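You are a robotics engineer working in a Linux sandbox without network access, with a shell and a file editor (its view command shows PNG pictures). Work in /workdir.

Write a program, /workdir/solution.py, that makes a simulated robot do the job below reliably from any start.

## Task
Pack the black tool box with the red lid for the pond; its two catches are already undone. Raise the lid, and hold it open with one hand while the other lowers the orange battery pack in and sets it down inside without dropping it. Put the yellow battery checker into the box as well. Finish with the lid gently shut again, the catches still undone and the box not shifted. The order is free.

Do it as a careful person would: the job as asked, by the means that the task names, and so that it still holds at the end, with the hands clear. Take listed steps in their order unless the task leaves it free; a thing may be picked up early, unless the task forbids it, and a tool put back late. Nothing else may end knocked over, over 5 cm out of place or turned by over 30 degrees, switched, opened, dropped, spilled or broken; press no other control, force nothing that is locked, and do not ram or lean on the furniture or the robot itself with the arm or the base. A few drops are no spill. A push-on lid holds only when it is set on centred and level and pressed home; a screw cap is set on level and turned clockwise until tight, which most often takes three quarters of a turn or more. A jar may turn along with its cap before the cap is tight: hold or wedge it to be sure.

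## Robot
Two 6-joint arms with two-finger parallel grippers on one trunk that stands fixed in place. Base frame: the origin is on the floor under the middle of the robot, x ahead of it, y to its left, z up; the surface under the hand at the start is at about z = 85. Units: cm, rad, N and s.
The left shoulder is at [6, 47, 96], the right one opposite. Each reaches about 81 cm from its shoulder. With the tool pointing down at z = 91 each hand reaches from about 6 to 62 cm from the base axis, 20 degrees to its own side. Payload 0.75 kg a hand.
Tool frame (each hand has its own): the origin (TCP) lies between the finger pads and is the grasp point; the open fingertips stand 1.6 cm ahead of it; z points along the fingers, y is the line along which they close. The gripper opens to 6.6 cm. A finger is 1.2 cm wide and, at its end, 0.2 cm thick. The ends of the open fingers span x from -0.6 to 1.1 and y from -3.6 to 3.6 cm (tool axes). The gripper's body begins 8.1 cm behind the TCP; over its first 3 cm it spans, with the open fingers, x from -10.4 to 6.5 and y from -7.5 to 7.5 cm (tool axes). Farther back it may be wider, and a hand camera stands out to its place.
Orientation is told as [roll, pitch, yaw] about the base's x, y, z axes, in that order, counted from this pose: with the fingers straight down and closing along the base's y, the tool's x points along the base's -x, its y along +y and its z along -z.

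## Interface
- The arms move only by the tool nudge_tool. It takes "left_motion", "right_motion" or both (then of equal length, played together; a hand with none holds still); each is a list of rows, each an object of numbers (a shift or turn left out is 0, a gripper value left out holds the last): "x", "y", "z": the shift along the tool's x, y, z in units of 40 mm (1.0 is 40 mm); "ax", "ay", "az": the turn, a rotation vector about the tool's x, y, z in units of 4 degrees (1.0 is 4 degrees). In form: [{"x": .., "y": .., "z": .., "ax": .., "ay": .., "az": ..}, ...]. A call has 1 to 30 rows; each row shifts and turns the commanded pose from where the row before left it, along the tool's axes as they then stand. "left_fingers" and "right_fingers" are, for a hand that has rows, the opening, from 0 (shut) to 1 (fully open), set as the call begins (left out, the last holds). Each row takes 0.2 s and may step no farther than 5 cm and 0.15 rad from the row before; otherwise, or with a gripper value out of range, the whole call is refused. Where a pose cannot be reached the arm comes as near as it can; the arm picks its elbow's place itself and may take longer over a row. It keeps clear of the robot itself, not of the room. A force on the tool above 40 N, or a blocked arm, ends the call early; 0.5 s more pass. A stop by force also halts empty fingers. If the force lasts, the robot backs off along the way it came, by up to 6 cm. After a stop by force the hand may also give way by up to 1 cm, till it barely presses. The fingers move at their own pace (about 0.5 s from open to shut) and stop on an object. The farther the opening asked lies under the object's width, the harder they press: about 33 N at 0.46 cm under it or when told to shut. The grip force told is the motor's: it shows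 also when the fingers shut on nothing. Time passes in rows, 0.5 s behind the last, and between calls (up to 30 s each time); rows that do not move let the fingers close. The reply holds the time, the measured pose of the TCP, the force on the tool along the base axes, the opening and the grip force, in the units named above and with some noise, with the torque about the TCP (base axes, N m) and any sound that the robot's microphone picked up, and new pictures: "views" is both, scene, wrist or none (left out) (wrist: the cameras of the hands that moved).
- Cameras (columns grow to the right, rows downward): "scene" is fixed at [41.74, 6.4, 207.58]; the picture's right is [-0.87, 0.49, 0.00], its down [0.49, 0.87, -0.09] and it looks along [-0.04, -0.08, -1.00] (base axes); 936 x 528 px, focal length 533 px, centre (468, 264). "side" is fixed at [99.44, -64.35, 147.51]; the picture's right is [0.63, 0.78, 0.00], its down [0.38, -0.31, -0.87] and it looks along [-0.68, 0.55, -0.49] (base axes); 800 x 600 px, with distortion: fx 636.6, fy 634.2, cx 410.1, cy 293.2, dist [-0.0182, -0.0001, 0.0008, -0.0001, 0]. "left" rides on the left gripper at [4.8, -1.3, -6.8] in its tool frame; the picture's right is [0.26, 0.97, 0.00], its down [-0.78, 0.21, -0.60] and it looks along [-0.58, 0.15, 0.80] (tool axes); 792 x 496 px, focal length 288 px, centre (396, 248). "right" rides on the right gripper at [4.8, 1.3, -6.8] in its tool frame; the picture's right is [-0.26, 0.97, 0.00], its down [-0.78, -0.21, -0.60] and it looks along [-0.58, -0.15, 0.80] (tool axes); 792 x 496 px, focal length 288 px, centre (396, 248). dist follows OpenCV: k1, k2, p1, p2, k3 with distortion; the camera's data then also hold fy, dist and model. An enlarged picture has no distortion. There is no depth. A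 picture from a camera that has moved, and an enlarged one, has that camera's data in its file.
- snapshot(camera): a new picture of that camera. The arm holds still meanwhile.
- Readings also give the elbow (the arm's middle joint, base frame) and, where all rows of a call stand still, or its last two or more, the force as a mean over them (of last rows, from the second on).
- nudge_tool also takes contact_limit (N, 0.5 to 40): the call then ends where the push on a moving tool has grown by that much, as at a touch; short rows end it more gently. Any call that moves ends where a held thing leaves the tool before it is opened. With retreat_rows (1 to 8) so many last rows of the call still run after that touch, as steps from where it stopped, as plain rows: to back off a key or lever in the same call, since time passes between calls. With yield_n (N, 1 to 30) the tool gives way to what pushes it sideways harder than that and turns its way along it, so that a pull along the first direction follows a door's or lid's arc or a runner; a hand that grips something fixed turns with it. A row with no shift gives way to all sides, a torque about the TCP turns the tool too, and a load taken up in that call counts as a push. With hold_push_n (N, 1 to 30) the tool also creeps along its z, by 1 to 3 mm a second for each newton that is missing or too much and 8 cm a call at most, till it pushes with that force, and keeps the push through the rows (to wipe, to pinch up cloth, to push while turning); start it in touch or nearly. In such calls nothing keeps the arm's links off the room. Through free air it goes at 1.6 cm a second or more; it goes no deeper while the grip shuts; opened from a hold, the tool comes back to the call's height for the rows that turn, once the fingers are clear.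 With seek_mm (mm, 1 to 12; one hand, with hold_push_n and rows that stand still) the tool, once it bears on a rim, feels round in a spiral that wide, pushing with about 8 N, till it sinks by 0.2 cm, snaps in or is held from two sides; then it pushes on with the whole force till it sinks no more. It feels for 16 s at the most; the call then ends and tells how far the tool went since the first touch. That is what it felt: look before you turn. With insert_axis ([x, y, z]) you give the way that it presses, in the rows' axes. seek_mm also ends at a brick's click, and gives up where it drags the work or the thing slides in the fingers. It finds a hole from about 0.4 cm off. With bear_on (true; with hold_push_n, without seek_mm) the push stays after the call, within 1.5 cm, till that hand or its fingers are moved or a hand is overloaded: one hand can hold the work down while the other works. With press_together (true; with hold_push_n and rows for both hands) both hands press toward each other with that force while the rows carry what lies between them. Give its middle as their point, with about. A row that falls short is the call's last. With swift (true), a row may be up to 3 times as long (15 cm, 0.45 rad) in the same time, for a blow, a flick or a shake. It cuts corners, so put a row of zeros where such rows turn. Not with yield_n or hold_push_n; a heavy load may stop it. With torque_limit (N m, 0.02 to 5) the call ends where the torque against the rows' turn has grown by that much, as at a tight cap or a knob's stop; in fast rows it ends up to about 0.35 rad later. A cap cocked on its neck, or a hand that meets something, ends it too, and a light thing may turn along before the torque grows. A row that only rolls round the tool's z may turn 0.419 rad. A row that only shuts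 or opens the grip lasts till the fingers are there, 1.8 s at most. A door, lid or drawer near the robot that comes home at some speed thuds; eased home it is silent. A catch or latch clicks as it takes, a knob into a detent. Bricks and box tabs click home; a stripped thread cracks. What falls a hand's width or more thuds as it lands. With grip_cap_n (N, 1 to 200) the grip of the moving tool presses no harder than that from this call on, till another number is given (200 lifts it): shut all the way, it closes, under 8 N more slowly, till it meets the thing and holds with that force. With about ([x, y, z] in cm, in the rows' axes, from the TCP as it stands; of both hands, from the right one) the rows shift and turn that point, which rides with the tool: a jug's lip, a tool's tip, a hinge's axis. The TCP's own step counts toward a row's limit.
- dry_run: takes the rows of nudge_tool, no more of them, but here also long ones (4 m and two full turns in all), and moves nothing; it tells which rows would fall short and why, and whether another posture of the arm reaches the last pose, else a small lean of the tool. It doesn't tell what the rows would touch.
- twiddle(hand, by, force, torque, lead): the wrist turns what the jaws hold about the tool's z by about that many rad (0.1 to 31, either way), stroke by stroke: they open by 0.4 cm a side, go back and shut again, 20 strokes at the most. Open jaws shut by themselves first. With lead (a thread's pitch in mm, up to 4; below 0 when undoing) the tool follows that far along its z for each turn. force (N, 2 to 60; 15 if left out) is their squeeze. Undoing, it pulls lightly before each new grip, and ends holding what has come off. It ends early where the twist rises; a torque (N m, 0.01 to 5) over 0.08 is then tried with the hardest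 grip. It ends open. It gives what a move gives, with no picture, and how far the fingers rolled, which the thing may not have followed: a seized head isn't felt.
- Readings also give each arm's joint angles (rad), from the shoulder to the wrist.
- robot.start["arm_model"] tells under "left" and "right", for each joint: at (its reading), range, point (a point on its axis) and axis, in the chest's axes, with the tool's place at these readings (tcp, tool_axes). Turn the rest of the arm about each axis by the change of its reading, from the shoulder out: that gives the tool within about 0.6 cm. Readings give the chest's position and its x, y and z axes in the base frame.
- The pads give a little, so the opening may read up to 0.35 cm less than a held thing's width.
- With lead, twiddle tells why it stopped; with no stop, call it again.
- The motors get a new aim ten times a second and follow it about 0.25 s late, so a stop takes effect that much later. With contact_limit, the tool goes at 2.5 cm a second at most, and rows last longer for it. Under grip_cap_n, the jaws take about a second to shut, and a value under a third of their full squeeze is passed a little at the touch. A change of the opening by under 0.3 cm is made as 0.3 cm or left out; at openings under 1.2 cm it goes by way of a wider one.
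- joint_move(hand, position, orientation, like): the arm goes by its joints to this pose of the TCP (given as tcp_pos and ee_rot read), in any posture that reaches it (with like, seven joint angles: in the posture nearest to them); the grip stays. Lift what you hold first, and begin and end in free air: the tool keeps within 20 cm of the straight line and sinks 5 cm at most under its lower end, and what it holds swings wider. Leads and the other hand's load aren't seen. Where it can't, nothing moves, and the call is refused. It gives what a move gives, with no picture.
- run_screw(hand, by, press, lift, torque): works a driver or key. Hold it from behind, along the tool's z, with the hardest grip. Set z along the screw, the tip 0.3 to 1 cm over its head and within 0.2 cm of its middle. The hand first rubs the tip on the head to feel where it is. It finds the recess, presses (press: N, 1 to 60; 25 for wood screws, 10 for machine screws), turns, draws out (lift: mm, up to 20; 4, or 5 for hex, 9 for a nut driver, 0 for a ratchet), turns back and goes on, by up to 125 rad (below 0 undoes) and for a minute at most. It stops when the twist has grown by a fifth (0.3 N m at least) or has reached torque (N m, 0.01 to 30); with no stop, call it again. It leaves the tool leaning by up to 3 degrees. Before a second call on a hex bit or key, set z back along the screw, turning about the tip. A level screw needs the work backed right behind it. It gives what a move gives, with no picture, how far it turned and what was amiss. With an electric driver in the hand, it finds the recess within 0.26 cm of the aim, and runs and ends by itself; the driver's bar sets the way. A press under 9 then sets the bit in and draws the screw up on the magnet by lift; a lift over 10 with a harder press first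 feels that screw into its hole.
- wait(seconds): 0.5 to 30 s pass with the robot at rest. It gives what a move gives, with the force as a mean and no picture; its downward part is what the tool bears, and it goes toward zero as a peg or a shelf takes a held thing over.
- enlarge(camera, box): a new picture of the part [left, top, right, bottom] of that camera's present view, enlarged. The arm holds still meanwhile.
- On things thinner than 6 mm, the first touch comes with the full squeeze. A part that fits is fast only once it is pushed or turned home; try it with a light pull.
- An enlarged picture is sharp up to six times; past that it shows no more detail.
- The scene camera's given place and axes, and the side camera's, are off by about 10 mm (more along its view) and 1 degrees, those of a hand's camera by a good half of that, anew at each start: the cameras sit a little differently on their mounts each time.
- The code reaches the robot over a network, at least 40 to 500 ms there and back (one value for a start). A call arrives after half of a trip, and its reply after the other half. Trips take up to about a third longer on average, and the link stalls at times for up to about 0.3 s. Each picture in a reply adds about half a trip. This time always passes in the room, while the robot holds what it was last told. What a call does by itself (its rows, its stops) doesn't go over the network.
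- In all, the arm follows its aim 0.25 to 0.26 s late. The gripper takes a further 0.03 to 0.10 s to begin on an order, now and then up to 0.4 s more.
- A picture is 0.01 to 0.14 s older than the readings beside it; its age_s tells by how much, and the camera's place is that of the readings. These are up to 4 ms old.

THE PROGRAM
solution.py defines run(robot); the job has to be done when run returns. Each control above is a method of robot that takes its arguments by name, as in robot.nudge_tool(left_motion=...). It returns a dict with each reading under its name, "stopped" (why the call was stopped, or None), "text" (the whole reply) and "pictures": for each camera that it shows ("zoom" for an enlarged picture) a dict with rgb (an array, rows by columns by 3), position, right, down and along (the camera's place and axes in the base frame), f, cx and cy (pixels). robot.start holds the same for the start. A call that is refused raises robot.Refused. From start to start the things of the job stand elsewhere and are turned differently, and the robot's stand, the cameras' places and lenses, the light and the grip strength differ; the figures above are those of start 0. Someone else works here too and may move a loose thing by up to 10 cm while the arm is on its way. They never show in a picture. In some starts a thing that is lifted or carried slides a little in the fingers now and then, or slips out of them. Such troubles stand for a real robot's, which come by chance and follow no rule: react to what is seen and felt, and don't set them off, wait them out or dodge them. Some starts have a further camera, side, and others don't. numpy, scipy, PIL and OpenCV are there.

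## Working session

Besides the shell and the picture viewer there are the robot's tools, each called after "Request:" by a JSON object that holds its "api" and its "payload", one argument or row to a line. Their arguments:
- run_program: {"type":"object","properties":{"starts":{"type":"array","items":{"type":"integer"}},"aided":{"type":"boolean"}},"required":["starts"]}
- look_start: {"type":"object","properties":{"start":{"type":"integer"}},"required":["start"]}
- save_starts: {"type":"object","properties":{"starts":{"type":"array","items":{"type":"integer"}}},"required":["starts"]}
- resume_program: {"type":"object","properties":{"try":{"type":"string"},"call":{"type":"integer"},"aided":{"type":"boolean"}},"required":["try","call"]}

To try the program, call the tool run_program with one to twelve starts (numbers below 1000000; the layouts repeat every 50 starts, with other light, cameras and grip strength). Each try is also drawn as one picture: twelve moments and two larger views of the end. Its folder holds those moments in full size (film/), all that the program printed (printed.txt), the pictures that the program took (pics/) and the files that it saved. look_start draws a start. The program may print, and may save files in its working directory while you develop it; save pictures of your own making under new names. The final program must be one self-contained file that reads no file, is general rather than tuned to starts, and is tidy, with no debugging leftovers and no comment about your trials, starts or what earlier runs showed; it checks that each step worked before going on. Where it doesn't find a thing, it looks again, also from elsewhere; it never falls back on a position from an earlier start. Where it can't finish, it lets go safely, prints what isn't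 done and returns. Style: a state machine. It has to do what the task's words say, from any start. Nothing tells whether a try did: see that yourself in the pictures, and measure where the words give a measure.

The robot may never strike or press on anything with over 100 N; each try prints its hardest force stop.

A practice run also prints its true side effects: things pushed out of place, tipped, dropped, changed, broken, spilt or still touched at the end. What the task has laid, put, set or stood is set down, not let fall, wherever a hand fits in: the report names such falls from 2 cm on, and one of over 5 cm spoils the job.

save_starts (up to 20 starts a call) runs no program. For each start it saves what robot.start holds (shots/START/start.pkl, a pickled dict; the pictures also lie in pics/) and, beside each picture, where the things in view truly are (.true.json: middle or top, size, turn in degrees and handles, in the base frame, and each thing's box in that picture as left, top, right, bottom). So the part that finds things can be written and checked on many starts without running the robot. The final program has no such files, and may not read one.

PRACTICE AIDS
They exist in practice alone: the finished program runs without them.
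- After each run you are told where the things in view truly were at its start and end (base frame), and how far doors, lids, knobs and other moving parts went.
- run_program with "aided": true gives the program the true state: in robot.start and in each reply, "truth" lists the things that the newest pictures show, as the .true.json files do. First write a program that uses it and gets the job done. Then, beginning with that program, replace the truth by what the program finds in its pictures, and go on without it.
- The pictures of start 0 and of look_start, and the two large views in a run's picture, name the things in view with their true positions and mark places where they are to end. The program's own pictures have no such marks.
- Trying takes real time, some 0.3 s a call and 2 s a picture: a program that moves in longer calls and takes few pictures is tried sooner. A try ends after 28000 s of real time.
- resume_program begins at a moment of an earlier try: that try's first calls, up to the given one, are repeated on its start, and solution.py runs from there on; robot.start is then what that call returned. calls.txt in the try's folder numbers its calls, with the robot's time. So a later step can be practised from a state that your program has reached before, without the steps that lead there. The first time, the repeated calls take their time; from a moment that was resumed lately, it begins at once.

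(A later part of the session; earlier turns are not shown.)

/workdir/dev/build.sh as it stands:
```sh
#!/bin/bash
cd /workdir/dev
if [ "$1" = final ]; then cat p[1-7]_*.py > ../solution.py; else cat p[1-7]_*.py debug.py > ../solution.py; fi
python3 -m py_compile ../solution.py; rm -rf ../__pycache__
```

View /workdir/runs/029_start225/film.png

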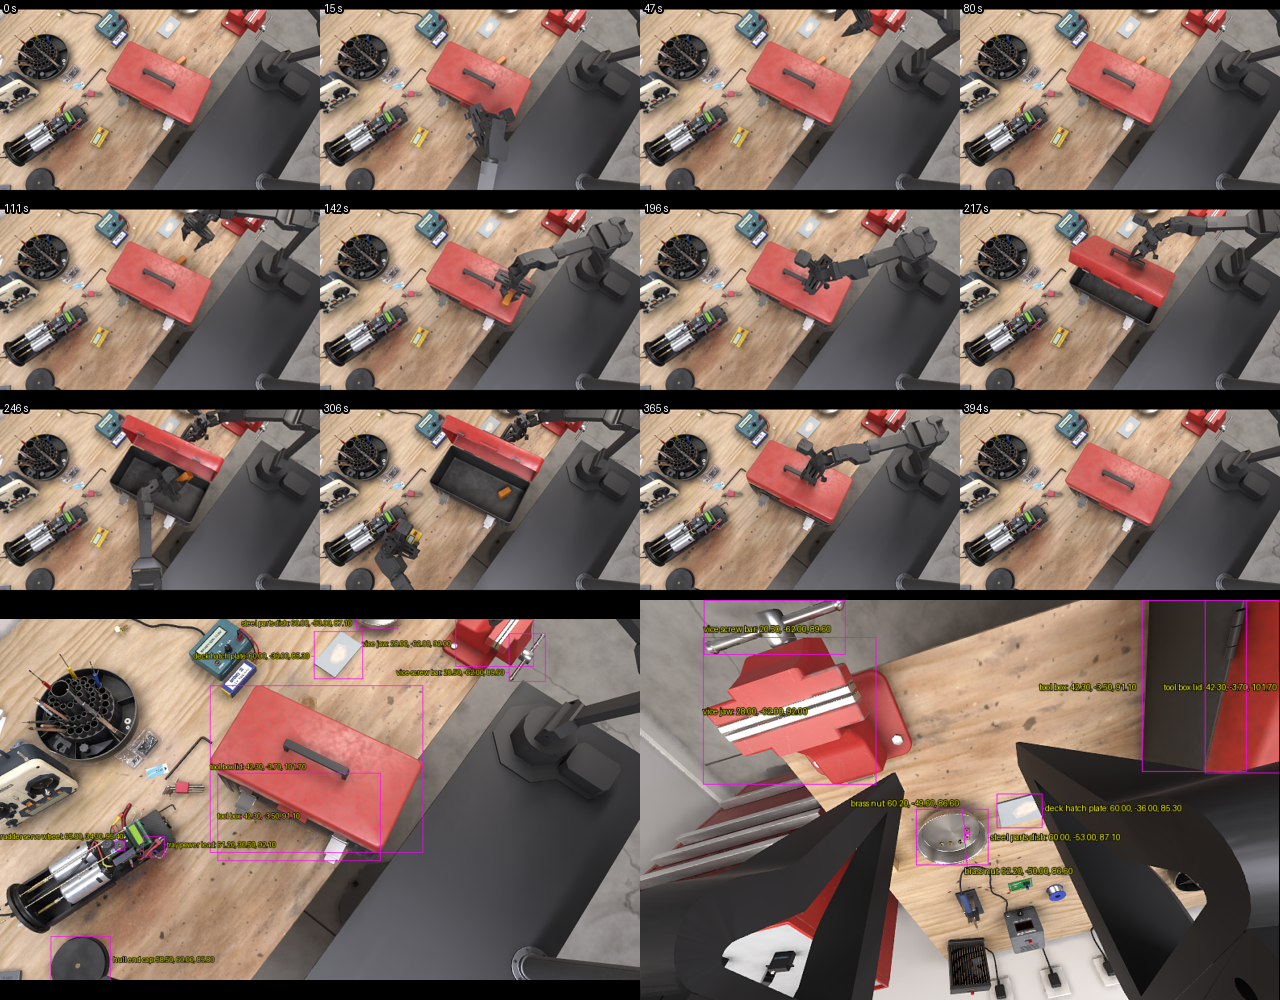

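```bash
cd /workdir/dev; ./build.sh final; wc ../solution.py; md5sum ../solution.py; grep -n "truth\|open(\|debug\|pickle\|SPY" ../solution.py; grep -n "#" ../solution.py | cut -c1-140; awk 'length>120' ../solution.py | wc -l
```

```text
 1923 11320 93673 ../solution.py
332023a8ed3d1180a0bba94b668aa188  ../solution.py
17:# ---------------------------------------------------------------- geometry (cm, rad)
143:# ---------------------------------------------------------------- shapes
144:# Box frame: origin on the bench under the box's middle, x toward the catches, y along the hinge.
170:# Balls (x, y, z, radius) that cover a finger, counted from its pad, and the rest of the hand.
199:# ---------------------------------------------------------------- seeing
291:# Block, rounding, sampling step, whether it is red.
387:# A finger's outline as its hand's camera sees it: two ends of each edge, and roughly its outer side.
538:# ---------------------------------------------------------------- what is known, and how well
639:# ---------------------------------------------------------------- moving
796:# ---------------------------------------------------------------- planning
1117:# The tool at a grasp, just short of it, and where it first looks from.
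1168:# ---------------------------------------------------------------- the job
1244:    # ---- moving
1267:    # ---- looking
1430:    # ---- the lid
1555:    # ---- the things
1613:# How a thing gets into the box: the arm that stows it, the lid's state meanwhile, its place there.
0
```

Request:
{"api": "run_program", "payload": {
  "starts": [40,41,42,43,44,45,46,47,48,49]
}}

```text
start 40: the program ran to its end; ended at 744 s after 336 calls; force stops 7, the hardest at 40 N; side effects: none; picture: runs/030_start40/film.png
truly, at the start (base frame, cm): tool box lid middle [53.5, -8.2, 101.7], turned to -0.0 degrees (shut 0.0, open 105.0); radio battery pack middle [45.0, -27.2, 87.5], turned -140.0 degrees; tool box middle [53.5, -8.0, 91.1], turned -178.0 degrees; battery checker middle [53.8, 36.8, 86.5], turned 73.0 degrees; vice jaw middle [38.0, -62.0, 92.0], slid to 0.0 (shut 0.0, open 8.0); vice screw bar middle [30.5, -62.0, 89.6], turned to 0.0 degrees (shut 0.0, open 200.0)
truly, at the end (base frame, cm): tool box lid middle [53.8, -8.8, 101.7], turned to -0.0 degrees (shut 0.0, open 105.0); radio battery pack middle [56.4, -11.6, 87.9], turned -59.0 degrees; tool box middle [53.8, -8.6, 91.1], turned -179.0 degrees; battery checker middle [47.4, -11.2, 86.9], turned -50.0 degrees; vice jaw middle [38.0, -62.0, 92.0], slid to 0.0 (shut 0.0, open 8.0); vice screw bar middle [30.5, -62.0, 89.6], turned to 0.0 degrees (shut 0.0, open 200.0)
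truly, parts that move: tool box lid turns from 0 (shut) to 105 (open) degrees: -0 at the start, -0 to 81 on the way, -0 at the end; vice jaw slides from 0 (shut) to 80 (open) mm: 0 at the start, 0 to 0 on the way, 0 at the end; vice screw bar turns from 0 (shut) to 200 (open) degrees: 0 at the start, 0 to 0 on the way, 0 at the end; right tool box catch turns from 0 (shut) to 100 (open) degrees: 100 at the start, 100 to 100 on the way, 100 at the end; left tool box catch turns from 0 (shut) to 100 (open) degrees: 100 at the start, 100 to 100 on the way, 100 at the end; tray power lead turns from 0 (shut) to -25 (open) degrees: 0 at the start, 0 to 0 on the way, 0 at the end; rudder servo wheel turns from 0 (shut) to 45 (open) degrees: 0 at the start, 0 to 0 on the way, 0 at the end; rudder push rod slides from 0 (shut) to 7 (open) mm: -0 at the start, -0 to -0 on the way, -0 at the end
Setback: stopped in row 2 (right hand): the force on the tool passed its limit at 40 N (the readings are from after the stop); the commanded pose is now the measured one
Setback: stopped in row 3 (right hand): the force on the tool passed its limit at 40 N (the readings are from after the stop); the commanded pose is now the measured one
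Setback: stopped in row 5 (right hand): the force on the tool passed its limit at 40 N (the readings are from after the stop); the commanded pose is now the measured one
Setback: stopped in row 30 (right hand): the force on the tool passed its limit at 40 N (the readings are from after the stop); the commanded pose is now the measured one
Setback: stopped in row 2 (right hand): the force on the tool passed its limit at 40 N (the readings are from after the stop); the commanded pose is now the measured one
Setback: stopped in row 25 (right hand): the force on the tool passed its limit at 40 N (the readings are from after the stop); the commanded pose is now the measured one
Setback: stopped in row 12 (right hand): the force on the tool passed its limit at 40 N (the readings are from after the stop); the commanded pose is now the measured one
The box is packed and shut.

start 41: the program ran to its end; ended at 413 s after 224 calls; force stops 0; side effects: none; picture: runs/030_start41/film.png
truly, at the start (base frame, cm): tool box lid middle [42.8, -3.2, 101.7], turned to -0.0 degrees (shut 0.0, open 105.0); radio battery pack middle [46.3, -38.5, 87.5], turned -80.0 degrees; tool box middle [42.6, -3.2, 91.1], turned -86.0 degrees; battery checker middle [51.0, 41.4, 86.5], turned 178.0 degrees; vice jaw middle [33.0, -67.0, 92.0], slid to 0.0 (shut 0.0, open 8.0); vice screw bar middle [25.5, -67.0, 89.6], turned to 0.0 degrees (shut 0.0, open 200.0); right tool box catch middle [31.0, -15.2, 93.7], turned to 100.0 degrees (shut 0.0, open 100.0)
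truly, at the end (base frame, cm): tool box lid middle [42.7, -3.3, 101.7], turned to -0.0 degrees (shut 0.0, open 105.0); radio battery pack middle [46.8, -13.6, 87.9], turned 150.0 degrees; tool box middle [42.5, -3.3, 91.1], turned -87.0 degrees; battery checker middle [44.9, 0.2, 86.9], turned 151.0 degrees; vice jaw middle [33.0, -67.0, 92.0], slid to 0.0 (shut 0.0, open 8.0); vice screw bar middle [25.5, -67.0, 89.6], turned to 0.0 degrees (shut 0.0, open 200.0); right tool box catch middle [30.8, -15.2, 93.7], turned to 100.0 degrees (shut 0.0, open 100.0)
truly, parts that move: tool box lid turns from 0 (shut) to 105 (open) degrees: -0 at the start, -0 to 87.7 on the way, -0 at the end; vice jaw slides from 0 (shut) to 80 (open) mm: 0 at the start, 0 to 0 on the way, 0 at the end; vice screw bar turns from 0 (shut) to 200 (open) degrees: 0 at the start, 0 to 0 on the way, 0 at the end; right tool box catch turns from 0 (shut) to 100 (open) degrees: 100 at the start, 100 to 100 on the way, 100 at the end; left tool box catch turns from 0 (shut) to 100 (open) degrees: 100 at the start, 100 to 100 on the way, 100 at the end; tray power lead turns from 0 (shut) to -25 (open) degrees: 0 at the start, 0 to 0 on the way, 0 at the end; rudder servo wheel turns from 0 (shut) to 45 (open) degrees: 0 at the start, 0 to 0 on the way, 0 at the end; plane servo wheel turns from 0 (shut) to 45 (open) degrees: -0 at the start, -0 to -0 on the way, -0 at the end
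Setback: the checker isn't where it was
The box is packed and shut.

start 42: the program ran to its end; ended at 525 s after 327 calls; force stops 0; side effects: none; picture: runs/030_start42/film.png
truly, at the start (base frame, cm): tool box lid middle [40.8, 0.0, 101.7], turned to -0.0 degrees (shut 0.0, open 105.0); radio battery pack middle [26.7, -22.8, 87.5], turned -90.0 degrees; tool box middle [40.6, 0.0, 91.1], turned -90.0 degrees; battery checker middle [30.9, 37.4, 86.5], turned 65.0 degrees; vice jaw middle [23.0, -67.0, 92.0], slid to 0.0 (shut 0.0, open 8.0); vice screw bar middle [15.5, -67.0, 89.6], turned to 0.0 degrees (shut 0.0, open 200.0); hull end cap middle [53.5, 55.0, 85.8], turned -90.0 degrees; brass nut middle [55.2, -54.6, 86.6], turned 2.0 degrees; deck hatch plate middle [55.0, -41.0, 85.3], turned -90.0 degrees; rudder push rod middle [64.6, 43.4, 95.9], slid to -0.0 (shut 0.0, open 0.7); steel parts dish middle [55.0, -58.0, 87.1], turned -90.0 degrees; brass nut middle [57.2, -55.0, 86.6], turned -90.0 degrees; rudder servo wheel middle [60.8, 29.3, 95.4], turned to 0.0 degrees (shut 0.0, open 45.0); tray power lead middle [56.2, 25.5, 92.1], turned to 0.0 degrees (shut 0.0, open -25.0); brass nut middle [58.4, -56.8, 86.6], turned -67.0 degrees; port drive shaft middle [65.2, 49.6, 92.8], turned to -0.0 degrees (shut 0.0, open 360.0)
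truly, at the end (base frame, cm): tool box lid middle [41.1, -0.3, 101.7], turned to -0.0 degrees (shut 0.0, open 105.0); radio battery pack middle [45.5, -11.1, 87.9], turned 148.0 degrees; tool box middle [40.9, -0.3, 91.1], turned -89.0 degrees; battery checker middle [43.7, 6.0, 86.9], turned 144.0 degrees; vice jaw middle [23.0, -67.0, 92.0], slid to 0.0 (shut 0.0, open 8.0); vice screw bar middle [15.5, -67.0, 89.6], turned to 0.0 degrees (shut 0.0, open 200.0); hull end cap middle [53.5, 55.0, 85.8], turned -90.0 degrees; brass nut middle [55.2, -54.6, 86.6], turned 2.0 degrees; rudder push rod middle [64.6, 43.4, 95.9], slid to -0.0 (shut 0.0, open 0.7); deck hatch plate middle [55.0, -41.0, 85.3], turned -90.0 degrees; steel parts dish middle [55.0, -58.0, 87.1], turned -90.0 degrees; rudder servo wheel middle [60.8, 29.3, 95.4], turned to 0.0 degrees (shut 0.0, open 45.0); brass nut middle [57.2, -55.0, 86.6], turned -90.0 degrees; tray power lead middle [56.2, 25.5, 92.1], turned to 0.0 degrees (shut 0.0, open -25.0); port drive shaft middle [65.2, 49.6, 92.8], turned to -0.0 degrees (shut 0.0, open 360.0); right tool box catch middle [28.7, -11.6, 93.7], turned to 100.0 degrees (shut 0.0, open 100.0)
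truly, parts that move: tool box lid turns from 0 (shut) to 105 (open) degrees: -0 at the start, -0 to 105 on the way, -0 at the end; vice jaw slides from 0 (shut) to 80 (open) mm: 0 at the start, 0 to 0 on the way, 0 at the end; vice screw bar turns from 0 (shut) to 200 (open) degrees: 0 at the start, 0 to 0 on the way, 0 at the end; rudder push rod slides from 0 (shut) to 7 (open) mm: -0 at the start, -0 to -0 on the way, -0 at the end; rudder servo wheel turns from 0 (shut) to 45 (open) degrees: 0 at the start, 0 to 0 on the way, 0 at the end; tray power lead turns from 0 (shut) to -25 (open) degrees: 0 at the start, 0 to 0 on the way, 0 at the end; port drive shaft turns from 0 (shut) to 360 (open) degrees: -0 at the start, -0 to -0 on the way, -0 at the end; left tool box catch turns from 0 (shut) to 100 (open) degrees: 100 at the start, 100 to 100 on the way, 100 at the end
Setback: the right hand missed the lid's side
Setback: the right hand missed the lid's side
Setback: the right hand missed the lid's side
The box is packed and shut.

start 43: the program ran to its end; ended at 432 s after 264 calls; force stops 0; side effects: none; picture: runs/030_start43/film.png
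truly, at the start (base frame, cm): tool box lid middle [45.4, 2.7, 101.7], turned to -0.0 degrees (shut 0.0, open 105.0); radio battery pack middle [41.0, -28.6, 87.5], turned -156.0 degrees; tool box middle [45.2, 2.7, 91.1], turned -90.0 degrees; battery checker middle [47.1, 47.3, 86.5], turned 11.0 degrees; vice jaw middle [28.0, -62.0, 92.0], slid to 0.0 (shut 0.0, open 8.0); vice screw bar middle [20.5, -62.0, 89.6], turned to 0.0 degrees (shut 0.0, open 200.0); left tool box catch middle [32.8, 13.9, 93.7], turned to 100.0 degrees (shut 0.0, open 100.0); brass nut middle [60.2, -49.6, 86.6], turned 2.0 degrees; tray power lead middle [61.2, 30.5, 92.1], turned to 0.0 degrees (shut 0.0, open -25.0); steel parts dish middle [60.0, -53.0, 87.1], turned -90.0 degrees; rudder servo wheel middle [65.8, 34.3, 95.4], turned to 0.0 degrees (shut 0.0, open 45.0); hull end cap middle [58.5, 60.0, 85.8], turned -90.0 degrees; brass nut middle [62.2, -50.0, 86.6], turned -90.0 degrees; rudder push rod middle [69.6, 48.4, 95.9], slid to -0.0 (shut 0.0, open 0.7); deck hatch plate middle [60.0, -36.0, 85.3], turned -90.0 degrees; brass nut middle [63.0, -54.1, 86.6], turned -21.0 degrees
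truly, at the end (base frame, cm): tool box lid middle [45.6, 3.1, 101.7], turned to -0.0 degrees (shut 0.0, open 105.0); radio battery pack middle [49.1, -3.0, 87.9], turned -148.0 degrees; tool box middle [45.4, 3.1, 91.1], turned -91.0 degrees; battery checker middle [48.4, 14.4, 86.9], turned 35.0 degrees; vice jaw middle [28.0, -62.0, 92.0], slid to 0.0 (shut 0.0, open 8.0); vice screw bar middle [20.5, -62.0, 89.6], turned to 0.0 degrees (shut 0.0, open 200.0); left tool box catch middle [33.2, 14.4, 93.7], turned to 100.0 degrees (shut 0.0, open 100.0); tray power lead middle [61.2, 30.5, 92.1], turned to 0.0 degrees (shut 0.0, open -25.0); brass nut middle [60.2, -49.6, 86.6], turned 2.0 degrees; rudder servo wheel middle [65.8, 34.3, 95.4], turned to 0.0 degrees (shut 0.0, open 45.0); steel parts dish middle [60.0, -53.0, 87.1], turned -90.0 degrees; hull end cap middle [58.5, 60.0, 85.8], turned -90.0 degrees; brass nut middle [62.2, -50.0, 86.6], turned -90.0 degrees; rudder push rod middle [69.6, 48.4, 95.9], slid to -0.0 (shut 0.0, open 0.7); plane servo wheel middle [68.2, 35.7, 95.3], turned to -0.0 degrees (shut 0.0, open 45.0); deck hatch plate middle [60.0, -36.0, 85.3], turned -90.0 degrees
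truly, parts that move: tool box lid turns from 0 (shut) to 105 (open) degrees: -0 at the start, -0 to 88 on the way, -0 at the end; vice jaw slides from 0 (shut) to 80 (open) mm: 0 at the start, 0 to 0 on the way, 0 at the end; vice screw bar turns from 0 (shut) to 200 (open) degrees: 0 at the start, 0 to 0 on the way, 0 at the end; left tool box catch turns from 0 (shut) to 100 (open) degrees: 100 at the start, 100 to 100 on the way, 100 at the end; tray power lead turns from 0 (shut) to -25 (open) degrees: 0 at the start, 0 to 0 on the way, 0 at the end; rudder servo wheel turns from 0 (shut) to 45 (open) degrees: 0 at the start, 0 to 0 on the way, 0 at the end; rudder push rod slides from 0 (shut) to 7 (open) mm: -0 at the start, -0 to -0 on the way, -0 at the end; plane servo wheel turns from 0 (shut) to 45 (open) degrees: -0 at the start, -0 to -0 on the way, -0 at the end
The box is packed and shut.

start 44: the program ran to its end; ended at 451 s after 256 calls; force stops 0; side effects: none; picture: runs/030_start44/film.png
truly, at the start (base frame, cm): tool box lid middle [38.5, -4.2, 101.7], turned to -0.0 degrees (shut 0.0, open 105.0); radio battery pack middle [37.6, -33.2, 87.5], turned -169.0 degrees; tool box middle [38.7, -4.1, 91.1], turned 105.0 degrees; battery checker middle [41.2, 34.4, 86.5], turned -131.0 degrees; vice jaw middle [28.0, -67.0, 92.0], slid to 0.0 (shut 0.0, open 8.0); vice screw bar middle [20.5, -67.0, 89.6], turned to 0.0 degrees (shut 0.0, open 200.0); hull end cap middle [58.5, 55.0, 85.8], turned -90.0 degrees; brass nut middle [60.2, -54.6, 86.6], turned 2.0 degrees; deck hatch plate middle [60.0, -41.0, 85.3], turned -90.0 degrees; steel parts dish middle [60.0, -58.0, 87.1], turned -90.0 degrees; brass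 nut middle [62.2, -55.0, 86.6], turned -90.0 degrees; rudder push rod middle [69.6, 43.4, 95.9], slid to -0.0 (shut 0.0, open 0.7); tray power lead middle [61.2, 25.5, 92.1], turned to 0.0 degrees (shut 0.0, open -25.0); rudder servo wheel middle [65.8, 29.3, 95.4], turned to 0.0 degrees (shut 0.0, open 45.0)
truly, at the end (base frame, cm): tool box lid middle [38.6, -4.2, 101.7], turned to -0.0 degrees (shut 0.0, open 105.0); radio battery pack middle [35.1, -7.0, 87.9], turned 64.0 degrees; tool box middle [38.8, -4.2, 91.1], turned 105.0 degrees; battery checker middle [36.0, 3.5, 86.9], turned 64.0 degrees; vice jaw middle [28.0, -67.0, 92.0], slid to 0.0 (shut 0.0, open 8.0); vice screw bar middle [20.5, -67.0, 89.6], turned to 0.0 degrees (shut 0.0, open 200.0); hull end cap middle [58.5, 55.0, 85.8], turned -90.0 degrees; brass nut middle [60.2, -54.6, 86.6], turned 2.0 degrees; deck hatch plate middle [60.0, -41.0, 85.3], turned -90.0 degrees; steel parts dish middle [60.0, -58.0, 87.1], turned -90.0 degrees; brass nut middle [62.2, -55.0, 86.6], turned -90.0 degrees
truly, parts that move: tool box lid turns from 0 (shut) to 105 (open) degrees: -0 at the start, -0 to 81.5 on the way, -0 at the end; vice jaw slides from 0 (shut) to 80 (open) mm: 0 at the start, 0 to 0 on the way, 0 at the end; vice screw bar turns from 0 (shut) to 200 (open) degrees: 0 at the start, 0 to 0 on the way, 0 at the end; rudder push rod slides from 0 (shut) to 7 (open) mm: -0 at the start, -0 to -0 on the way, -0 at the end; tray power lead turns from 0 (shut) to -25 (open) degrees: 0 at the start, 0 to 0 on the way, 0 at the end; rudder servo wheel turns from 0 (shut) to 45 (open) degrees: 0 at the start, 0 to 0 on the way, 0 at the end; right tool box catch turns from 0 (shut) to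 100 (open) degrees: 100 at the start, 100 to 100 on the way, 100 at the end; plane servo wheel turns from 0 (shut) to 45 (open) degrees: -0 at the start, -0 to -0 on the way, -0 at the end
The box is packed and shut.

start 45: the program ran to its end; ended at 517 s after 288 calls; force stops 0; side effects: none; picture: runs/030_start45/film.png
truly, at the start (base frame, cm): tool box lid middle [32.5, -3.8, 101.7], turned to -0.0 degrees (shut 0.0, open 105.0); radio battery pack middle [32.6, -35.4, 87.5], turned -157.0 degrees; tool box middle [32.3, -3.8, 91.1], turned -90.0 degrees; battery checker middle [43.2, 21.8, 86.5], turned 11.0 degrees; vice jaw middle [23.0, -67.0, 92.0], slid to 0.0 (shut 0.0, open 8.0); vice screw bar middle [15.5, -67.0, 89.6], turned to 0.0 degrees (shut 0.0, open 200.0); hull end cap middle [53.5, 55.0, 85.8], turned -90.0 degrees; brass nut middle [55.2, -54.6, 86.6], turned 2.0 degrees; deck hatch plate middle [55.0, -41.0, 85.3], turned -90.0 degrees; rudder push rod middle [64.6, 43.4, 95.9], slid to -0.0 (shut 0.0, open 0.7); right tool box catch middle [20.0, -15.0, 93.7], turned to 100.0 degrees (shut 0.0, open 100.0); steel parts dish middle [55.0, -58.0, 87.1], turned -90.0 degrees; brass nut middle [57.2, -55.0, 86.6], turned -90.0 degrees; rudder servo wheel middle [60.8, 29.3, 95.4], turned to 0.0 degrees (shut 0.0, open 45.0); tray power lead middle [56.2, 25.5, 92.1], turned to 0.0 degrees (shut 0.0, open -25.0); brass nut middle [58.4, -56.8, 86.6], turned -67.0 degrees
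truly, at the end (base frame, cm): tool box lid middle [32.6, -3.7, 101.7], turned to -0.0 degrees (shut 0.0, open 105.0); radio battery pack middle [36.1, -13.1, 87.9], turned 148.0 degrees; tool box middle [32.4, -3.7, 91.1], turned -89.0 degrees; battery checker middle [35.9, 9.0, 86.9], turned -135.0 degrees; vice jaw middle [23.0, -67.0, 92.0], slid to 0.0 (shut 0.0, open 8.0); vice screw bar middle [15.5, -67.0, 89.6], turned to 0.0 degrees (shut 0.0, open 200.0); hull end cap middle [53.5, 55.0, 85.8], turned -90.0 degrees; brass nut middle [55.2, -54.6, 86.6], turned 2.0 degrees; deck hatch plate middle [55.0, -41.0, 85.3], turned -90.0 degrees; right tool box catch middle [20.2, -15.0, 93.7], turned to 100.0 degrees (shut 0.0, open 100.0); rudder push rod middle [64.6, 43.4, 95.9], slid to -0.0 (shut 0.0, open 0.7); steel parts dish middle [55.0, -58.0, 87.1], turned -90.0 degrees; brass nut middle [57.2, -55.0, 86.6], turned -90.0 degrees; rudder servo wheel middle [60.8, 29.3, 95.4], turned to 0.0 degrees (shut 0.0, open 45.0); tray power lead middle [56.2, 25.5, 92.1], turned to 0.0 degrees (shut 0.0, open -25.0); brass nut middle [58.4, -56.8, 86.6], turned -67.0 degrees
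truly, parts that move: tool box lid turns from 0 (shut) to 105 (open) degrees: -0 at the start, -0 to 105 on the way, -0 at the end; vice jaw slides from 0 (shut) to 80 (open) mm: 0 at the start, 0 to 0 on the way, 0 at the end; vice screw bar turns from 0 (shut) to 200 (open) degrees: 0 at the start, 0 to 0 on the way, 0 at the end; rudder push rod slides from 0 (shut) to 7 (open) mm: -0 at the start, -0 to -0 on the way, -0 at the end; right tool box catch turns from 0 (shut) to 100 (open) degrees: 100 at the start, 100 to 100 on the way, 100 at the end; rudder servo wheel turns from 0 (shut) to 45 (open) degrees: 0 at the start, 0 to 0 on the way, 0 at the end; tray power lead turns from 0 (shut) to -25 (open) degrees: 0 at the start, 0 to 0 on the way, 0 at the end; left tool box catch turns from 0 (shut) to 100 (open) degrees: 100 at the start, 100 to 100 on the way, 100 at the end
The box is packed and shut.

start 46: the program ran to its end; ended at 481 s after 255 calls; force stops 0; side effects: none; picture: runs/030_start46/film.png
truly, at the start (base frame, cm): tool box lid middle [47.6, -9.8, 101.7], turned to -0.0 degrees (shut 0.0, open 105.0); radio battery pack middle [50.3, -42.4, 87.5], turned 14.0 degrees; tool box middle [47.4, -9.8, 91.1], turned -84.0 degrees; battery checker middle [40.9, 37.4, 86.5], turned 149.0 degrees; right tool box catch middle [36.2, -22.2, 93.7], turned to 100.0 degrees (shut 0.0, open 100.0); vice jaw middle [28.0, -72.0, 92.0], slid to 0.0 (shut 0.0, open 8.0); vice screw bar middle [20.5, -72.0, 89.6], turned to 0.0 degrees (shut 0.0, open 200.0); hull end cap middle [58.5, 50.0, 85.8], turned -90.0 degrees; deck hatch plate middle [60.0, -46.0, 85.3], turned -90.0 degrees; brass nut middle [60.2, -59.6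, 86.6], turned 2.0 degrees; steel parts dish middle [60.0, -63.0, 87.1], turned -90.0 degrees
truly, at the end (base frame, cm): tool box lid middle [48.2, -9.9, 101.7], turned to -0.0 degrees (shut 0.0, open 105.0); radio battery pack middle [52.5, -18.6, 87.9], turned -28.0 degrees; tool box middle [48.0, -9.9, 91.1], turned -85.0 degrees; battery checker middle [50.1, -3.1, 86.9], turned 141.0 degrees; right tool box catch middle [36.7, -22.2, 93.7], turned to 100.0 degrees (shut 0.0, open 100.0); vice jaw middle [28.0, -72.0, 92.0], slid to 0.0 (shut 0.0, open 8.0); vice screw bar middle [20.5, -72.0, 89.6], turned to 0.0 degrees (shut 0.0, open 200.0); hull end cap middle [58.5, 50.0, 85.8], turned -90.0 degrees; deck hatch plate middle [60.0, -46.0, 85.3], turned -90.0 degrees; brass nut middle [60.2, -59.6, 86.6], turned 2.0 degrees
truly, parts that move: tool box lid turns from 0 (shut) to 105 (open) degrees: -0 at the start, -0 to 81.3 on the way, -0 at the end; right tool box catch turns from 0 (shut) to 100 (open) degrees: 100 at the start, 100 to 100 on the way, 100 at the end; vice jaw slides from 0 (shut) to 80 (open) mm: 0 at the start, 0 to 0 on the way, 0 at the end; vice screw bar turns from 0 (shut) to 200 (open) degrees: 0 at the start, 0 to 0 on the way, 0 at the end; left tool box catch turns from 0 (shut) to 100 (open) degrees: 100 at the start, 100 to 100 on the way, 100 at the end; tray power lead turns from 0 (shut) to -25 (open) degrees: 0 at the start, 0 to 0 on the way, 0 at the end; rudder servo wheel turns from 0 (shut) to 45 (open) degrees: 0 at the start, 0 to 0 on the way, 0 at the end; plane servo wheel turns from 0 (shut) to 45 (open) degrees: -0 at the start, -0 to -0 on the way, -0 at the end
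The box is packed and shut.

start 47: the program ran to its end; ended at 422 s after 234 calls; force stops 0; side effects: none; picture: runs/030_start47/film.png
truly, at the start (base frame, cm): tool box lid middle [35.2, -3.1, 101.7], turned to -0.0 degrees (shut 0.0, open 105.0); radio battery pack middle [42.9, -35.9, 87.5], turned 24.0 degrees; tool box middle [35.0, -3.2, 91.1], turned -83.0 degrees; battery checker middle [29.5, 33.1, 86.5], turned -18.0 degrees; vice jaw middle [23.0, -67.0, 92.0], slid to 0.0 (shut 0.0, open 8.0); vice screw bar middle [15.5, -67.0, 89.6], turned to 0.0 degrees (shut 0.0, open 200.0); right tool box catch middle [24.2, -15.8, 93.7], turned to 100.0 degrees (shut 0.0, open 100.0); hull end cap middle [53.5, 55.0, 85.8], turned -90.0 degrees; brass nut middle [55.2, -54.6, 86.6], turned 2.0 degrees; deck hatch plate middle [55.0, -41.0, 85.3], turned -90.0 degrees; rudder push rod middle [64.6, 43.4, 95.9], slid to -0.0 (shut 0.0, open 0.7); steel parts dish middle [55.0, -58.0, 87.1], turned -90.0 degrees; brass nut middle [57.2, -55.0, 86.6], turned -90.0 degrees; rudder servo wheel middle [60.8, 29.3, 95.4], turned to 0.0 degrees (shut 0.0, open 45.0); tray power lead middle [56.2, 25.5, 92.1], turned to 0.0 degrees (shut 0.0, open -25.0); brass nut middle [58.4, -56.8, 86.6], turned -67.0 degrees
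truly, at the end (base frame, cm): tool box lid middle [35.5, -2.8, 101.7], turned to -0.0 degrees (shut 0.0, open 105.0); radio battery pack middle [39.9, -10.6, 87.9], turned -26.0 degrees; tool box middle [35.3, -2.8, 91.1], turned -82.0 degrees; battery checker middle [32.7, 4.2, 86.9], turned -137.0 degrees; vice jaw middle [23.0, -67.0, 92.0], slid to 0.0 (shut 0.0, open 8.0); vice screw bar middle [15.5, -67.0, 89.6], turned to 0.0 degrees (shut 0.0, open 200.0); right tool box catch middle [24.6, -15.7, 93.7], turned to 100.0 degrees (shut 0.0, open 100.0); brass nut middle [55.2, -54.6, 86.6], turned 2.0 degrees; hull end cap middle [53.5, 55.0, 85.8], turned -90.0 degrees; deck hatch plate middle [55.0, -41.0, 85.3], turned -90.0 degrees; steel parts dish middle [55.0, -58.0, 87.1], turned -90.0 degrees; brass nut middle [57.2, -55.0, 86.6], turned -90.0 degrees; rudder push rod middle [64.6, 43.4, 95.9], slid to -0.0 (shut 0.0, open 0.7); rudder servo wheel middle [60.8, 29.3, 95.4], turned to 0.0 degrees (shut 0.0, open 45.0); brass nut middle [58.4, -56.8, 86.6], turned -67.0 degrees; tray power lead middle [56.2, 25.5, 92.1], turned to 0.0 degrees (shut 0.0, open -25.0)
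truly, parts that move: tool box lid turns from 0 (shut) to 105 (open) degrees: -0 at the start, -0 to 91.7 on the way, -0 at the end; vice jaw slides from 0 (shut) to 80 (open) mm: 0 at the start, 0 to 0 on the way, 0 at the end; vice screw bar turns from 0 (shut) to 200 (open) degrees: 0 at the start, 0 to 0 on the way, 0 at the end; right tool box catch turns from 0 (shut) to 100 (open) degrees: 100 at the start, 100 to 100 on the way, 100 at the end; rudder push rod slides from 0 (shut) to 7 (open) mm: -0 at the start, -0 to -0 on the way, -0 at the end; rudder servo wheel turns from 0 (shut) to 45 (open) degrees: 0 at the start, 0 to 0 on the way, 0 at the end; tray power lead turns from 0 (shut) to -25 (open) degrees: 0 at the start, 0 to 0 on the way, 0 at the end; left tool box catch turns from 0 (shut) to 100 (open) degrees: 100 at the start, 100 to 100 on the way, 100 at the end
The box is packed and shut.

start 48: the program ran to its end; ended at 451 s after 236 calls; force stops 0; side effects: none; picture: runs/030_start48/film.png
truly, at the start (base frame, cm): tool box lid middle [38.8, -3.7, 101.7], turned to -0.0 degrees (shut 0.0, open 105.0); radio battery pack middle [29.1, -28.6, 87.5], turned 42.0 degrees; tool box middle [38.6, -3.7, 91.1], turned -90.0 degrees; battery checker middle [39.7, 36.5, 86.5], turned 38.0 degrees; vice jaw middle [23.0, -72.0, 92.0], slid to 0.0 (shut 0.0, open 8.0); hull end cap middle [53.5, 50.0, 85.8], turned -90.0 degrees; right tool box catch middle [26.2, -14.9, 93.7], turned to 100.0 degrees (shut 0.0, open 100.0); vice screw bar middle [15.5, -72.0, 89.6], turned to 0.0 degrees (shut 0.0, open 200.0); deck hatch plate middle [55.0, -46.0, 85.3], turned -90.0 degrees; brass nut middle [55.2, -59.6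, 86.6], turned 2.0 degrees; rudder push rod middle [64.6, 38.4, 95.9], slid to -0.0 (shut 0.0, open 0.7); port drive shaft middle [65.2, 44.6, 92.8], turned to -0.0 degrees (shut 0.0, open 360.0); steel parts dish middle [55.0, -63.0, 87.1], turned -90.0 degrees; brass nut middle [57.2, -60.0, 86.6], turned -90.0 degrees; rudder servo wheel middle [60.8, 24.3, 95.4], turned to 0.0 degrees (shut 0.0, open 45.0); brass nut middle [58.4, -61.8, 86.6], turned -67.0 degrees
truly, at the end (base frame, cm): tool box lid middle [38.7, -3.5, 101.7], turned to -0.0 degrees (shut 0.0, open 105.0); radio battery pack middle [42.3, -11.6, 87.9], turned -31.0 degrees; tool box middle [38.5, -3.5, 91.1], turned -89.0 degrees; battery checker middle [41.2, 7.1, 86.9], turned 36.0 degrees; vice jaw middle [23.0, -72.0, 92.0], slid to 0.0 (shut 0.0, open 8.0); hull end cap middle [53.5, 50.0, 85.8], turned -90.0 degrees; right tool box catch middle [26.3, -14.9, 93.7], turned to 100.0 degrees (shut 0.0, open 100.0); deck hatch plate middle [55.0, -46.0, 85.3], turned -90.0 degrees; vice screw bar middle [15.5, -72.0, 89.6], turned to 0.0 degrees (shut 0.0, open 200.0); brass nut middle [55.2, -59.6, 86.6], turned 2.0 degrees; rudder push rod middle [64.6, 38.4, 95.9], slid to -0.0 (shut 0.0, open 0.7); steel parts dish middle [55.0, -63.0, 87.1], turned -90.0 degrees; brass nut middle [57.2, -60.0, 86.6], turned -90.0 degrees; port drive shaft middle [65.2, 44.6, 92.8], turned to -0.0 degrees (shut 0.0, open 360.0); brass nut middle [58.4, -61.8, 86.6], turned -67.0 degrees; rudder servo wheel middle [60.8, 24.3, 95.4], turned to 0.0 degrees (shut 0.0, open 45.0)
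truly, parts that move: tool box lid turns from 0 (shut) to 105 (open) degrees: -0 at the start, -0 to 91.6 on the way, -0 at the end; vice jaw slides from 0 (shut) to 80 (open) mm: 0 at the start, 0 to 0 on the way, 0 at the end; right tool box catch turns from 0 (shut) to 100 (open) degrees: 100 at the start, 100 to 100 on the way, 100 at the end; vice screw bar turns from 0 (shut) to 200 (open) degrees: 0 at the start, 0 to 0 on the way, 0 at the end; rudder push rod slides from 0 (shut) to 7 (open) mm: -0 at the start, -0 to -0 on the way, -0 at the end; port drive shaft turns from 0 (shut) to 360 (open) degrees: -0 at the start, -0 to -0 on the way, -0 at the end; rudder servo wheel turns from 0 (shut) to 45 (open) degrees: 0 at the start, 0 to 0 on the way, 0 at the end; left tool box catch turns from 0 (shut) to 100 (open) degrees: 100 at the start, 100 to 100 on the way, 100 at the end
Setback: the checker isn't where it was
The box is packed and shut.

start 49: the program ran to its end; ended at 398 s after 234 calls; force stops 0; side effects: none; picture: runs/030_start49/film.png
truly, at the start (base frame, cm): tool box lid middle [44.1, -3.6, 101.7], turned to -0.0 degrees (shut 0.0, open 105.0); radio battery pack middle [41.8, -35.0, 87.5], turned 50.0 degrees; tool box middle [43.9, -3.7, 91.1], turned -82.0 degrees; battery checker middle [43.2, 30.4, 86.5], turned -46.0 degrees; vice jaw middle [28.0, -67.0, 92.0], slid to 0.0 (shut 0.0, open 8.0); vice screw bar middle [20.5, -67.0, 89.6], turned to 0.0 degrees (shut 0.0, open 200.0); right tool box catch middle [33.3, -16.5, 93.7], turned to 100.0 degrees (shut 0.0, open 100.0); hull end cap middle [58.5, 55.0, 85.8], turned -90.0 degrees; brass nut middle [60.2, -54.6, 86.6], turned 2.0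 degrees; deck hatch plate middle [60.0, -41.0, 85.3], turned -90.0 degrees; steel parts dish middle [60.0, -58.0, 87.1], turned -90.0 degrees; brass nut middle [62.2, -55.0, 86.6], turned -90.0 degrees; rudder push rod middle [69.6, 43.4, 95.9], slid to -0.0 (shut 0.0, open 0.7); tray power lead middle [61.2, 25.5, 92.1], turned to 0.0 degrees (shut 0.0, open -25.0); rudder servo wheel middle [65.8, 29.3, 95.4], turned to 0.0 degrees (shut 0.0, open 45.0)
truly, at the end (base frame, cm): tool box lid middle [43.8, -3.7, 101.7], turned to -0.0 degrees (shut 0.0, open 105.0); radio battery pack middle [49.5, -11.5, 87.9], turned -29.0 degrees; tool box middle [43.6, -3.8, 91.1], turned -81.0 degrees; battery checker middle [45.1, 3.7, 86.9], turned -32.0 degrees; vice jaw middle [28.0, -67.0, 92.0], slid to 0.0 (shut 0.0, open 8.0); vice screw bar middle [20.5, -67.0, 89.6], turned to 0.0 degrees (shut 0.0, open 200.0); right tool box catch middle [33.1, -16.8, 93.7], turned to 100.0 degrees (shut 0.0, open 100.0); hull end cap middle [58.5, 55.0, 85.8], turned -90.0 degrees; brass nut middle [60.2, -54.6, 86.6], turned 2.0 degrees; deck hatch plate middle [60.0, -41.0, 85.3], turned -90.0 degrees; steel parts dish middle [60.0, -58.0, 87.1], turned -90.0 degrees; brass nut middle [62.2, -55.0, 86.6], turned -90.0 degrees
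truly, parts that move: tool box lid turns from 0 (shut) to 105 (open) degrees: -0 at the start, -0 to 83.9 on the way, -0 at the end; vice jaw slides from 0 (shut) to 80 (open) mm: 0 at the start, 0 to 0 on the way, 0 at the end; vice screw bar turns from 0 (shut) to 200 (open) degrees: 0 at the start, 0 to 0 on the way, 0 at the end; right tool box catch turns from 0 (shut) to 100 (open) degrees: 100 at the start, 100 to 100 on the way, 100 at the end; rudder push rod slides from 0 (shut) to 7 (open) mm: -0 at the start, -0 to -0 on the way, -0 at the end; tray power lead turns from 0 (shut) to -25 (open) degrees: 0 at the start, 0 to 0 on the way, 0 at the end; rudder servo wheel turns from 0 (shut) to 45 (open) degrees: 0 at the start, 0 to 0 on the way, 0 at the end; left tool box catch turns from 0 (shut) to 100 (open) degrees: 100 at the start, 100 to 100 on the way, 100 at the end
The box is packed and shut.
```

```bash
cd /workdir; md5sum solution.py; cp solution.py dev/bak/solution_030.py; cp dev/p[1-7]_*.py dev/bak/; for s in 40 42 45; do echo "== $s"; awk '{printf "%s:%.0f%s ",$1,$2,substr($4,1,1)}' runs/030_start$s/calls.txt; echo; done | cut -c1-4000
```

```text
332023a8ed3d1180a0bba94b668aa188  solution.py
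== 40
1:0s 2:1s 3:2e 4:10n 5:10s 6:18n 7:23n 8:24s 9:31n 10:31s 11:39n 12:46n 13:46s 14:53n 15:54s 16:61n 17:67n 18:68s 19:75n 20:76s 21:77s 22:78s 23:85n 24:85s 25:86s 26:87s 27:88s 28:95n 29:96s 30:130n 31:138n 32:139n 33:140s 34:141e 35:142s 36:144n 37:144s 38:147n 39:149n 40:152n 41:153n 42:155n 43:155s 44:156e 45:159n 46:160n 47:162n 48:162s 49:163e 50:166n 51:168n 52:169n 53:170s 54:171e 55:173n 56:175n 57:177n 58:177s 59:178e 60:181n 61:182n 62:184n 63:186n 64:186s 65:194n 66:195n 67:197n 68:198s 69:205n 70:207n 71:207s 72:214n 73:216n 74:217n 75:218s 76:219e 77:226n 78:233n 79:235n 80:236s 81:243n 82:244n 83:246n 84:247s 85:254n 86:255n 87:257n 88:257s 89:258e 90:260n 91:262n 92:263n 93:264s 94:265e 95:271n 96:273n 97:273s 98:281n 99:282n 100:284n 101:284s 102:285e 103:287n 104:289n 105:290n 106:291s 107:292e 108:295n 109:297n 110:298s 111:304n 112:306n 113:306s 114:307e 115:314n 116:321n 117:324n 118:327n 119:329n 120:331n 121:332s 122:333e 123:335n 124:337n 125:338s 126:339e 127:349n 128:351n 129:351s 130:354n 131:355n 132:357n 133:358n 134:358s 135:362n 136:363n 137:365n 138:366s 139:368n 140:370n 141:371n 142:372s 143:380n 144:381n 145:384n 146:385n 147:386s 148:388n 149:389n 150:391n 151:394n 152:395n 153:396n 154:398n 155:400n 156:400s 157:408n 158:418n 159:418s 160:420n 161:422n 162:423n 163:424n 164:425s 165:428n 166:430n 167:431n 168:433n 169:435n 170:435s 171:437n 172:439n 173:440s 174:447n 175:448n 176:455n 177:456n 178:458n 179:459n 180:461n 181:461s 182:462e 183:463s 184:465n 185:466n 186:467s 187:469n 188:470n 189:472n 190:473n 191:475n 192:476n 193:478n 194:481n 195:483n 196:485n 197:486n 198:488n 199:488s 200:489e 201:491n 202:493n 203:495n 204:497n 205:498s 206:498e 207:501n 208:502n 209:504n 210:506n 211:507n 212:508s 213:509e 214:511n 215:512s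 216:512e 217:513s 218:514e 219:523n 220:527n 221:529n 222:530n 223:532n 224:534n 225:535n 226:537n 227:538n 228:540n 229:542n 230:542s 231:544n 232:546n 233:548n 234:550n 235:552n 236:553n 237:554n 238:556n 239:558n 240:559n 241:561n 242:562s 243:574n 244:575s 245:578n 246:579n 247:580s 248:583n 249:585n 250:586s 251:588n 252:589n 253:591n 254:592s 255:592s 256:594e 257:604n 258:606n 259:607n 260:609n 261:610n 262:612n 263:614n 264:615n 265:617n 266:618n 267:620n 268:622n 269:623n 270:624n 271:625s 272:627n 273:628n 274:631n 275:633n 276:635n 277:636n 278:638n 279:639n 280:641n 281:643n 282:644n 283:646n 284:646s 285:654n 286:656n 287:658n 288:659n 289:660s 290:661e 291:663n 292:665n 293:666n 294:668n 295:668s 296:669e 297:672n 298:674n 299:676n 300:676s 301:677e 302:681n 303:682n 304:684n 305:684s 306:685e 307:688n 308:689n 309:691n 310:691s 311:692e 312:695n 313:696n 314:698n 315:698s 316:699e 317:702n 318:703n 319:704n 320:705s 321:706e 322:713n 323:716n 324:721n 325:724n 326:726n 327:726s 328:727e 329:729n 330:732n 331:733n 332:734s 333:735e 334:742n 335:743s 336:744e 
== 42
1:0s 2:0s 3:1e 4:8n 5:8s 6:16n 7:20n 8:20s 9:27n 10:33n 11:33s 12:39n 13:46n 14:46s 15:53n 16:57n 17:57s 18:64n 19:70n 20:70s 21:77n 22:78n 23:78s 24:79s 25:79s 26:86n 27:86s 28:86s 29:86s 30:99n 31:101n 32:102n 33:102n 34:102s 35:103e 36:103s 37:105n 38:106n 39:106s 40:107n 41:108n 42:109n 43:110n 44:111n 45:113n 46:116n 47:117n 48:117s 49:118e 50:119n 51:120n 52:122n 53:123n 54:124n 55:124s 56:124e 57:132n 58:133n 59:133s 60:133e 61:134s 62:135n 63:135s 64:137n 65:138n 66:139n 67:140n 68:141n 69:143n 70:145n 71:146n 72:146s 73:146e 74:154n 75:156n 76:157n 77:158n 78:159n 79:160n 80:160s 81:161e 82:162n 83:164n 84:165n 85:166n 86:167n 87:167s 88:167e 89:176n 90:176s 91:178n 92:178n 93:178s 94:181n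 95:182n 96:184n 97:184s 98:185n 99:187n 100:187s 101:187s 102:187e 103:196n 104:197n 105:199n 106:200n 107:201n 108:202n 109:203n 110:204n 111:204s 112:205n 113:206n 114:207n 115:208n 116:210n 117:212n 118:213n 119:214n 120:215n 121:216n 122:218n 123:219n 124:220n 125:220s 126:228n 127:228e 128:239n 129:240n 130:240s 131:240e 132:241s 133:242n 134:242s 135:244n 136:246n 137:247n 138:248n 139:250n 140:250s 141:258n 142:263n 143:264n 144:264s 145:265e 146:266n 147:268n 148:269n 149:270n 150:270s 151:270e 152:272n 153:273n 154:274n 155:274s 156:274e 157:282n 158:283n 159:283s 160:283e 161:284s 162:286n 163:287n 164:287s 165:288n 166:289n 167:290n 168:291n 169:292n 170:293n 171:295n 172:296n 173:297n 174:299n 175:299s 176:307n 177:312n 178:313n 179:313s 180:314e 181:322n 182:322n 183:323n 184:323s 185:324e 186:324s 187:326n 188:327n 189:327s 190:328n 191:330n 192:332n 193:333n 194:334n 195:334s 196:341n 197:345n 198:347n 199:347s 200:347e 201:349n 202:349s 203:349e 204:357n 205:358n 206:358s 207:358e 208:358s 209:360n 210:360s 211:362n 212:362n 213:363n 214:364n 215:366n 216:368n 217:369n 218:370n 219:370s 220:371e 221:380n 222:382n 223:382s 224:384n 225:385n 226:385s 227:387n 228:388n 229:389n 230:391n 231:391s 232:392n 233:394n 234:394s 235:394s 236:394e 237:403n 238:405n 239:406n 240:407n 241:409n 242:410n 243:411n 244:412n 245:412s 246:413n 247:415n 248:417n 249:418n 250:419n 251:420n 252:421n 253:423n 254:424n 255:425n 256:426s 257:434n 258:435n 259:437n 260:438n 261:438n 262:439s 263:439e 264:441n 265:442n 266:444n 267:445n 268:446n 269:446s 270:446e 271:448n 272:448n 273:450n 274:450s 275:450e 276:452n 277:452s 278:452e 279:460n 280:461n 281:462n 282:462s 283:462e 284:463s 285:464n 286:465n 287:466n 288:467n 289:468n 290:468s 291:470n 292:471n 293:472n 294:473n 295:474n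 296:476n 297:477n 298:479n 299:480n 300:480s 301:481e 302:489n 303:490n 304:492n 305:493n 306:494n 307:494s 308:494e 309:496n 310:499n 311:500n 312:500s 313:500e 314:507n 315:508n 316:510n 317:511n 318:511s 319:511e 320:513n 321:515n 322:516n 323:516s 324:516e 325:524n 326:524s 327:524e 
== 45
1:0s 2:1s 3:1e 4:9n 5:9s 6:17n 7:23n 8:23s 9:30n 10:36n 11:36s 12:44n 13:46n 14:52n 15:52s 16:60n 17:65n 18:65s 19:72n 20:78n 21:79s 22:85n 23:86s 24:87s 25:88s 26:88s 27:89s 28:89s 29:96n 30:96s 31:107n 32:115n 33:117n 34:118n 35:119n 36:119s 37:120e 38:120s 39:122n 40:123n 41:124n 42:124s 43:126n 44:128n 45:131n 46:132n 47:134n 48:134s 49:134e 50:136n 51:138n 52:139n 53:140n 54:142n 55:142s 56:142e 57:151n 58:153n 59:154n 60:154s 61:155e 62:155s 63:157n 64:157s 65:159n 66:160n 67:161n 68:163n 69:165n 70:166n 71:166s 72:167e 73:175n 74:177n 75:178n 76:178s 77:179e 78:181n 79:182n 80:183n 81:183s 82:184e 83:192n 84:192s 85:194n 86:194s 87:197n 88:198n 89:200n 90:200s 91:202n 92:204n 93:204s 94:204s 95:205e 96:214n 97:215n 98:216n 99:218n 100:219n 101:220n 102:222n 103:222s 104:223n 105:224n 106:225n 107:228n 108:230n 109:232n 110:233n 111:234n 112:235n 113:237n 114:238n 115:239n 116:239s 117:251n 118:252n 119:254n 120:256n 121:256s 122:256e 123:258n 124:260n 125:260s 126:261e 127:269n 128:269s 129:269e 130:270s 131:272n 132:273n 133:274n 134:275n 135:275s 136:277n 137:278n 138:279n 139:280n 140:282n 141:284n 142:285n 143:286s 144:286e 145:294n 146:296n 147:297n 148:299n 149:299s 150:300e 151:307n 152:308s 153:309n 154:310n 155:311s 156:314n 157:315n 158:316n 159:317n 160:318s 161:319n 162:321n 163:321s 164:328n 165:330n 166:331n 167:333n 168:334n 169:335n 170:335s 171:336e 172:338n 173:339n 174:340n 175:341s 176:341e 177:343n 178:345n 179:346n 180:346s 181:347e 182:349n 183:351n 184:351s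 185:352e 186:360n 187:361n 188:361s 189:362e 190:362s 191:364n 192:365n 193:365s 194:367n 195:368n 196:369n 197:370n 198:371n 199:372n 200:374n 201:376n 202:377n 203:377s 204:378e 205:378s 206:379e 207:388n 208:390n 209:391n 210:392n 211:393n 212:394n 213:396n 214:397n 215:398n 216:400n 217:400s 218:401n 219:402n 220:405n 221:407n 222:408n 223:409n 224:410n 225:412n 226:413n 227:414n 228:415n 229:417n 230:417s 231:425n 232:425e 233:427n 234:429n 235:430n 236:431n 237:431s 238:432e 239:434n 240:435n 241:437n 242:438n 243:439n 244:439s 245:440e 246:448n 247:449n 248:449s 249:450e 250:450s 251:452n 252:453n 253:453s 254:455n 255:456n 256:458n 257:460n 258:462n 259:463n 260:463s 261:463e 262:472n 263:473n 264:475n 265:476n 266:477s 267:477e 268:479n 269:481n 270:482n 271:483n 272:484s 273:484e 274:491n 275:496n 276:498n 277:500n 278:501n 279:501s 280:502e 281:504n 282:506n 283:506s 284:506e 285:515n 286:516n 287:516s 288:517e 
```

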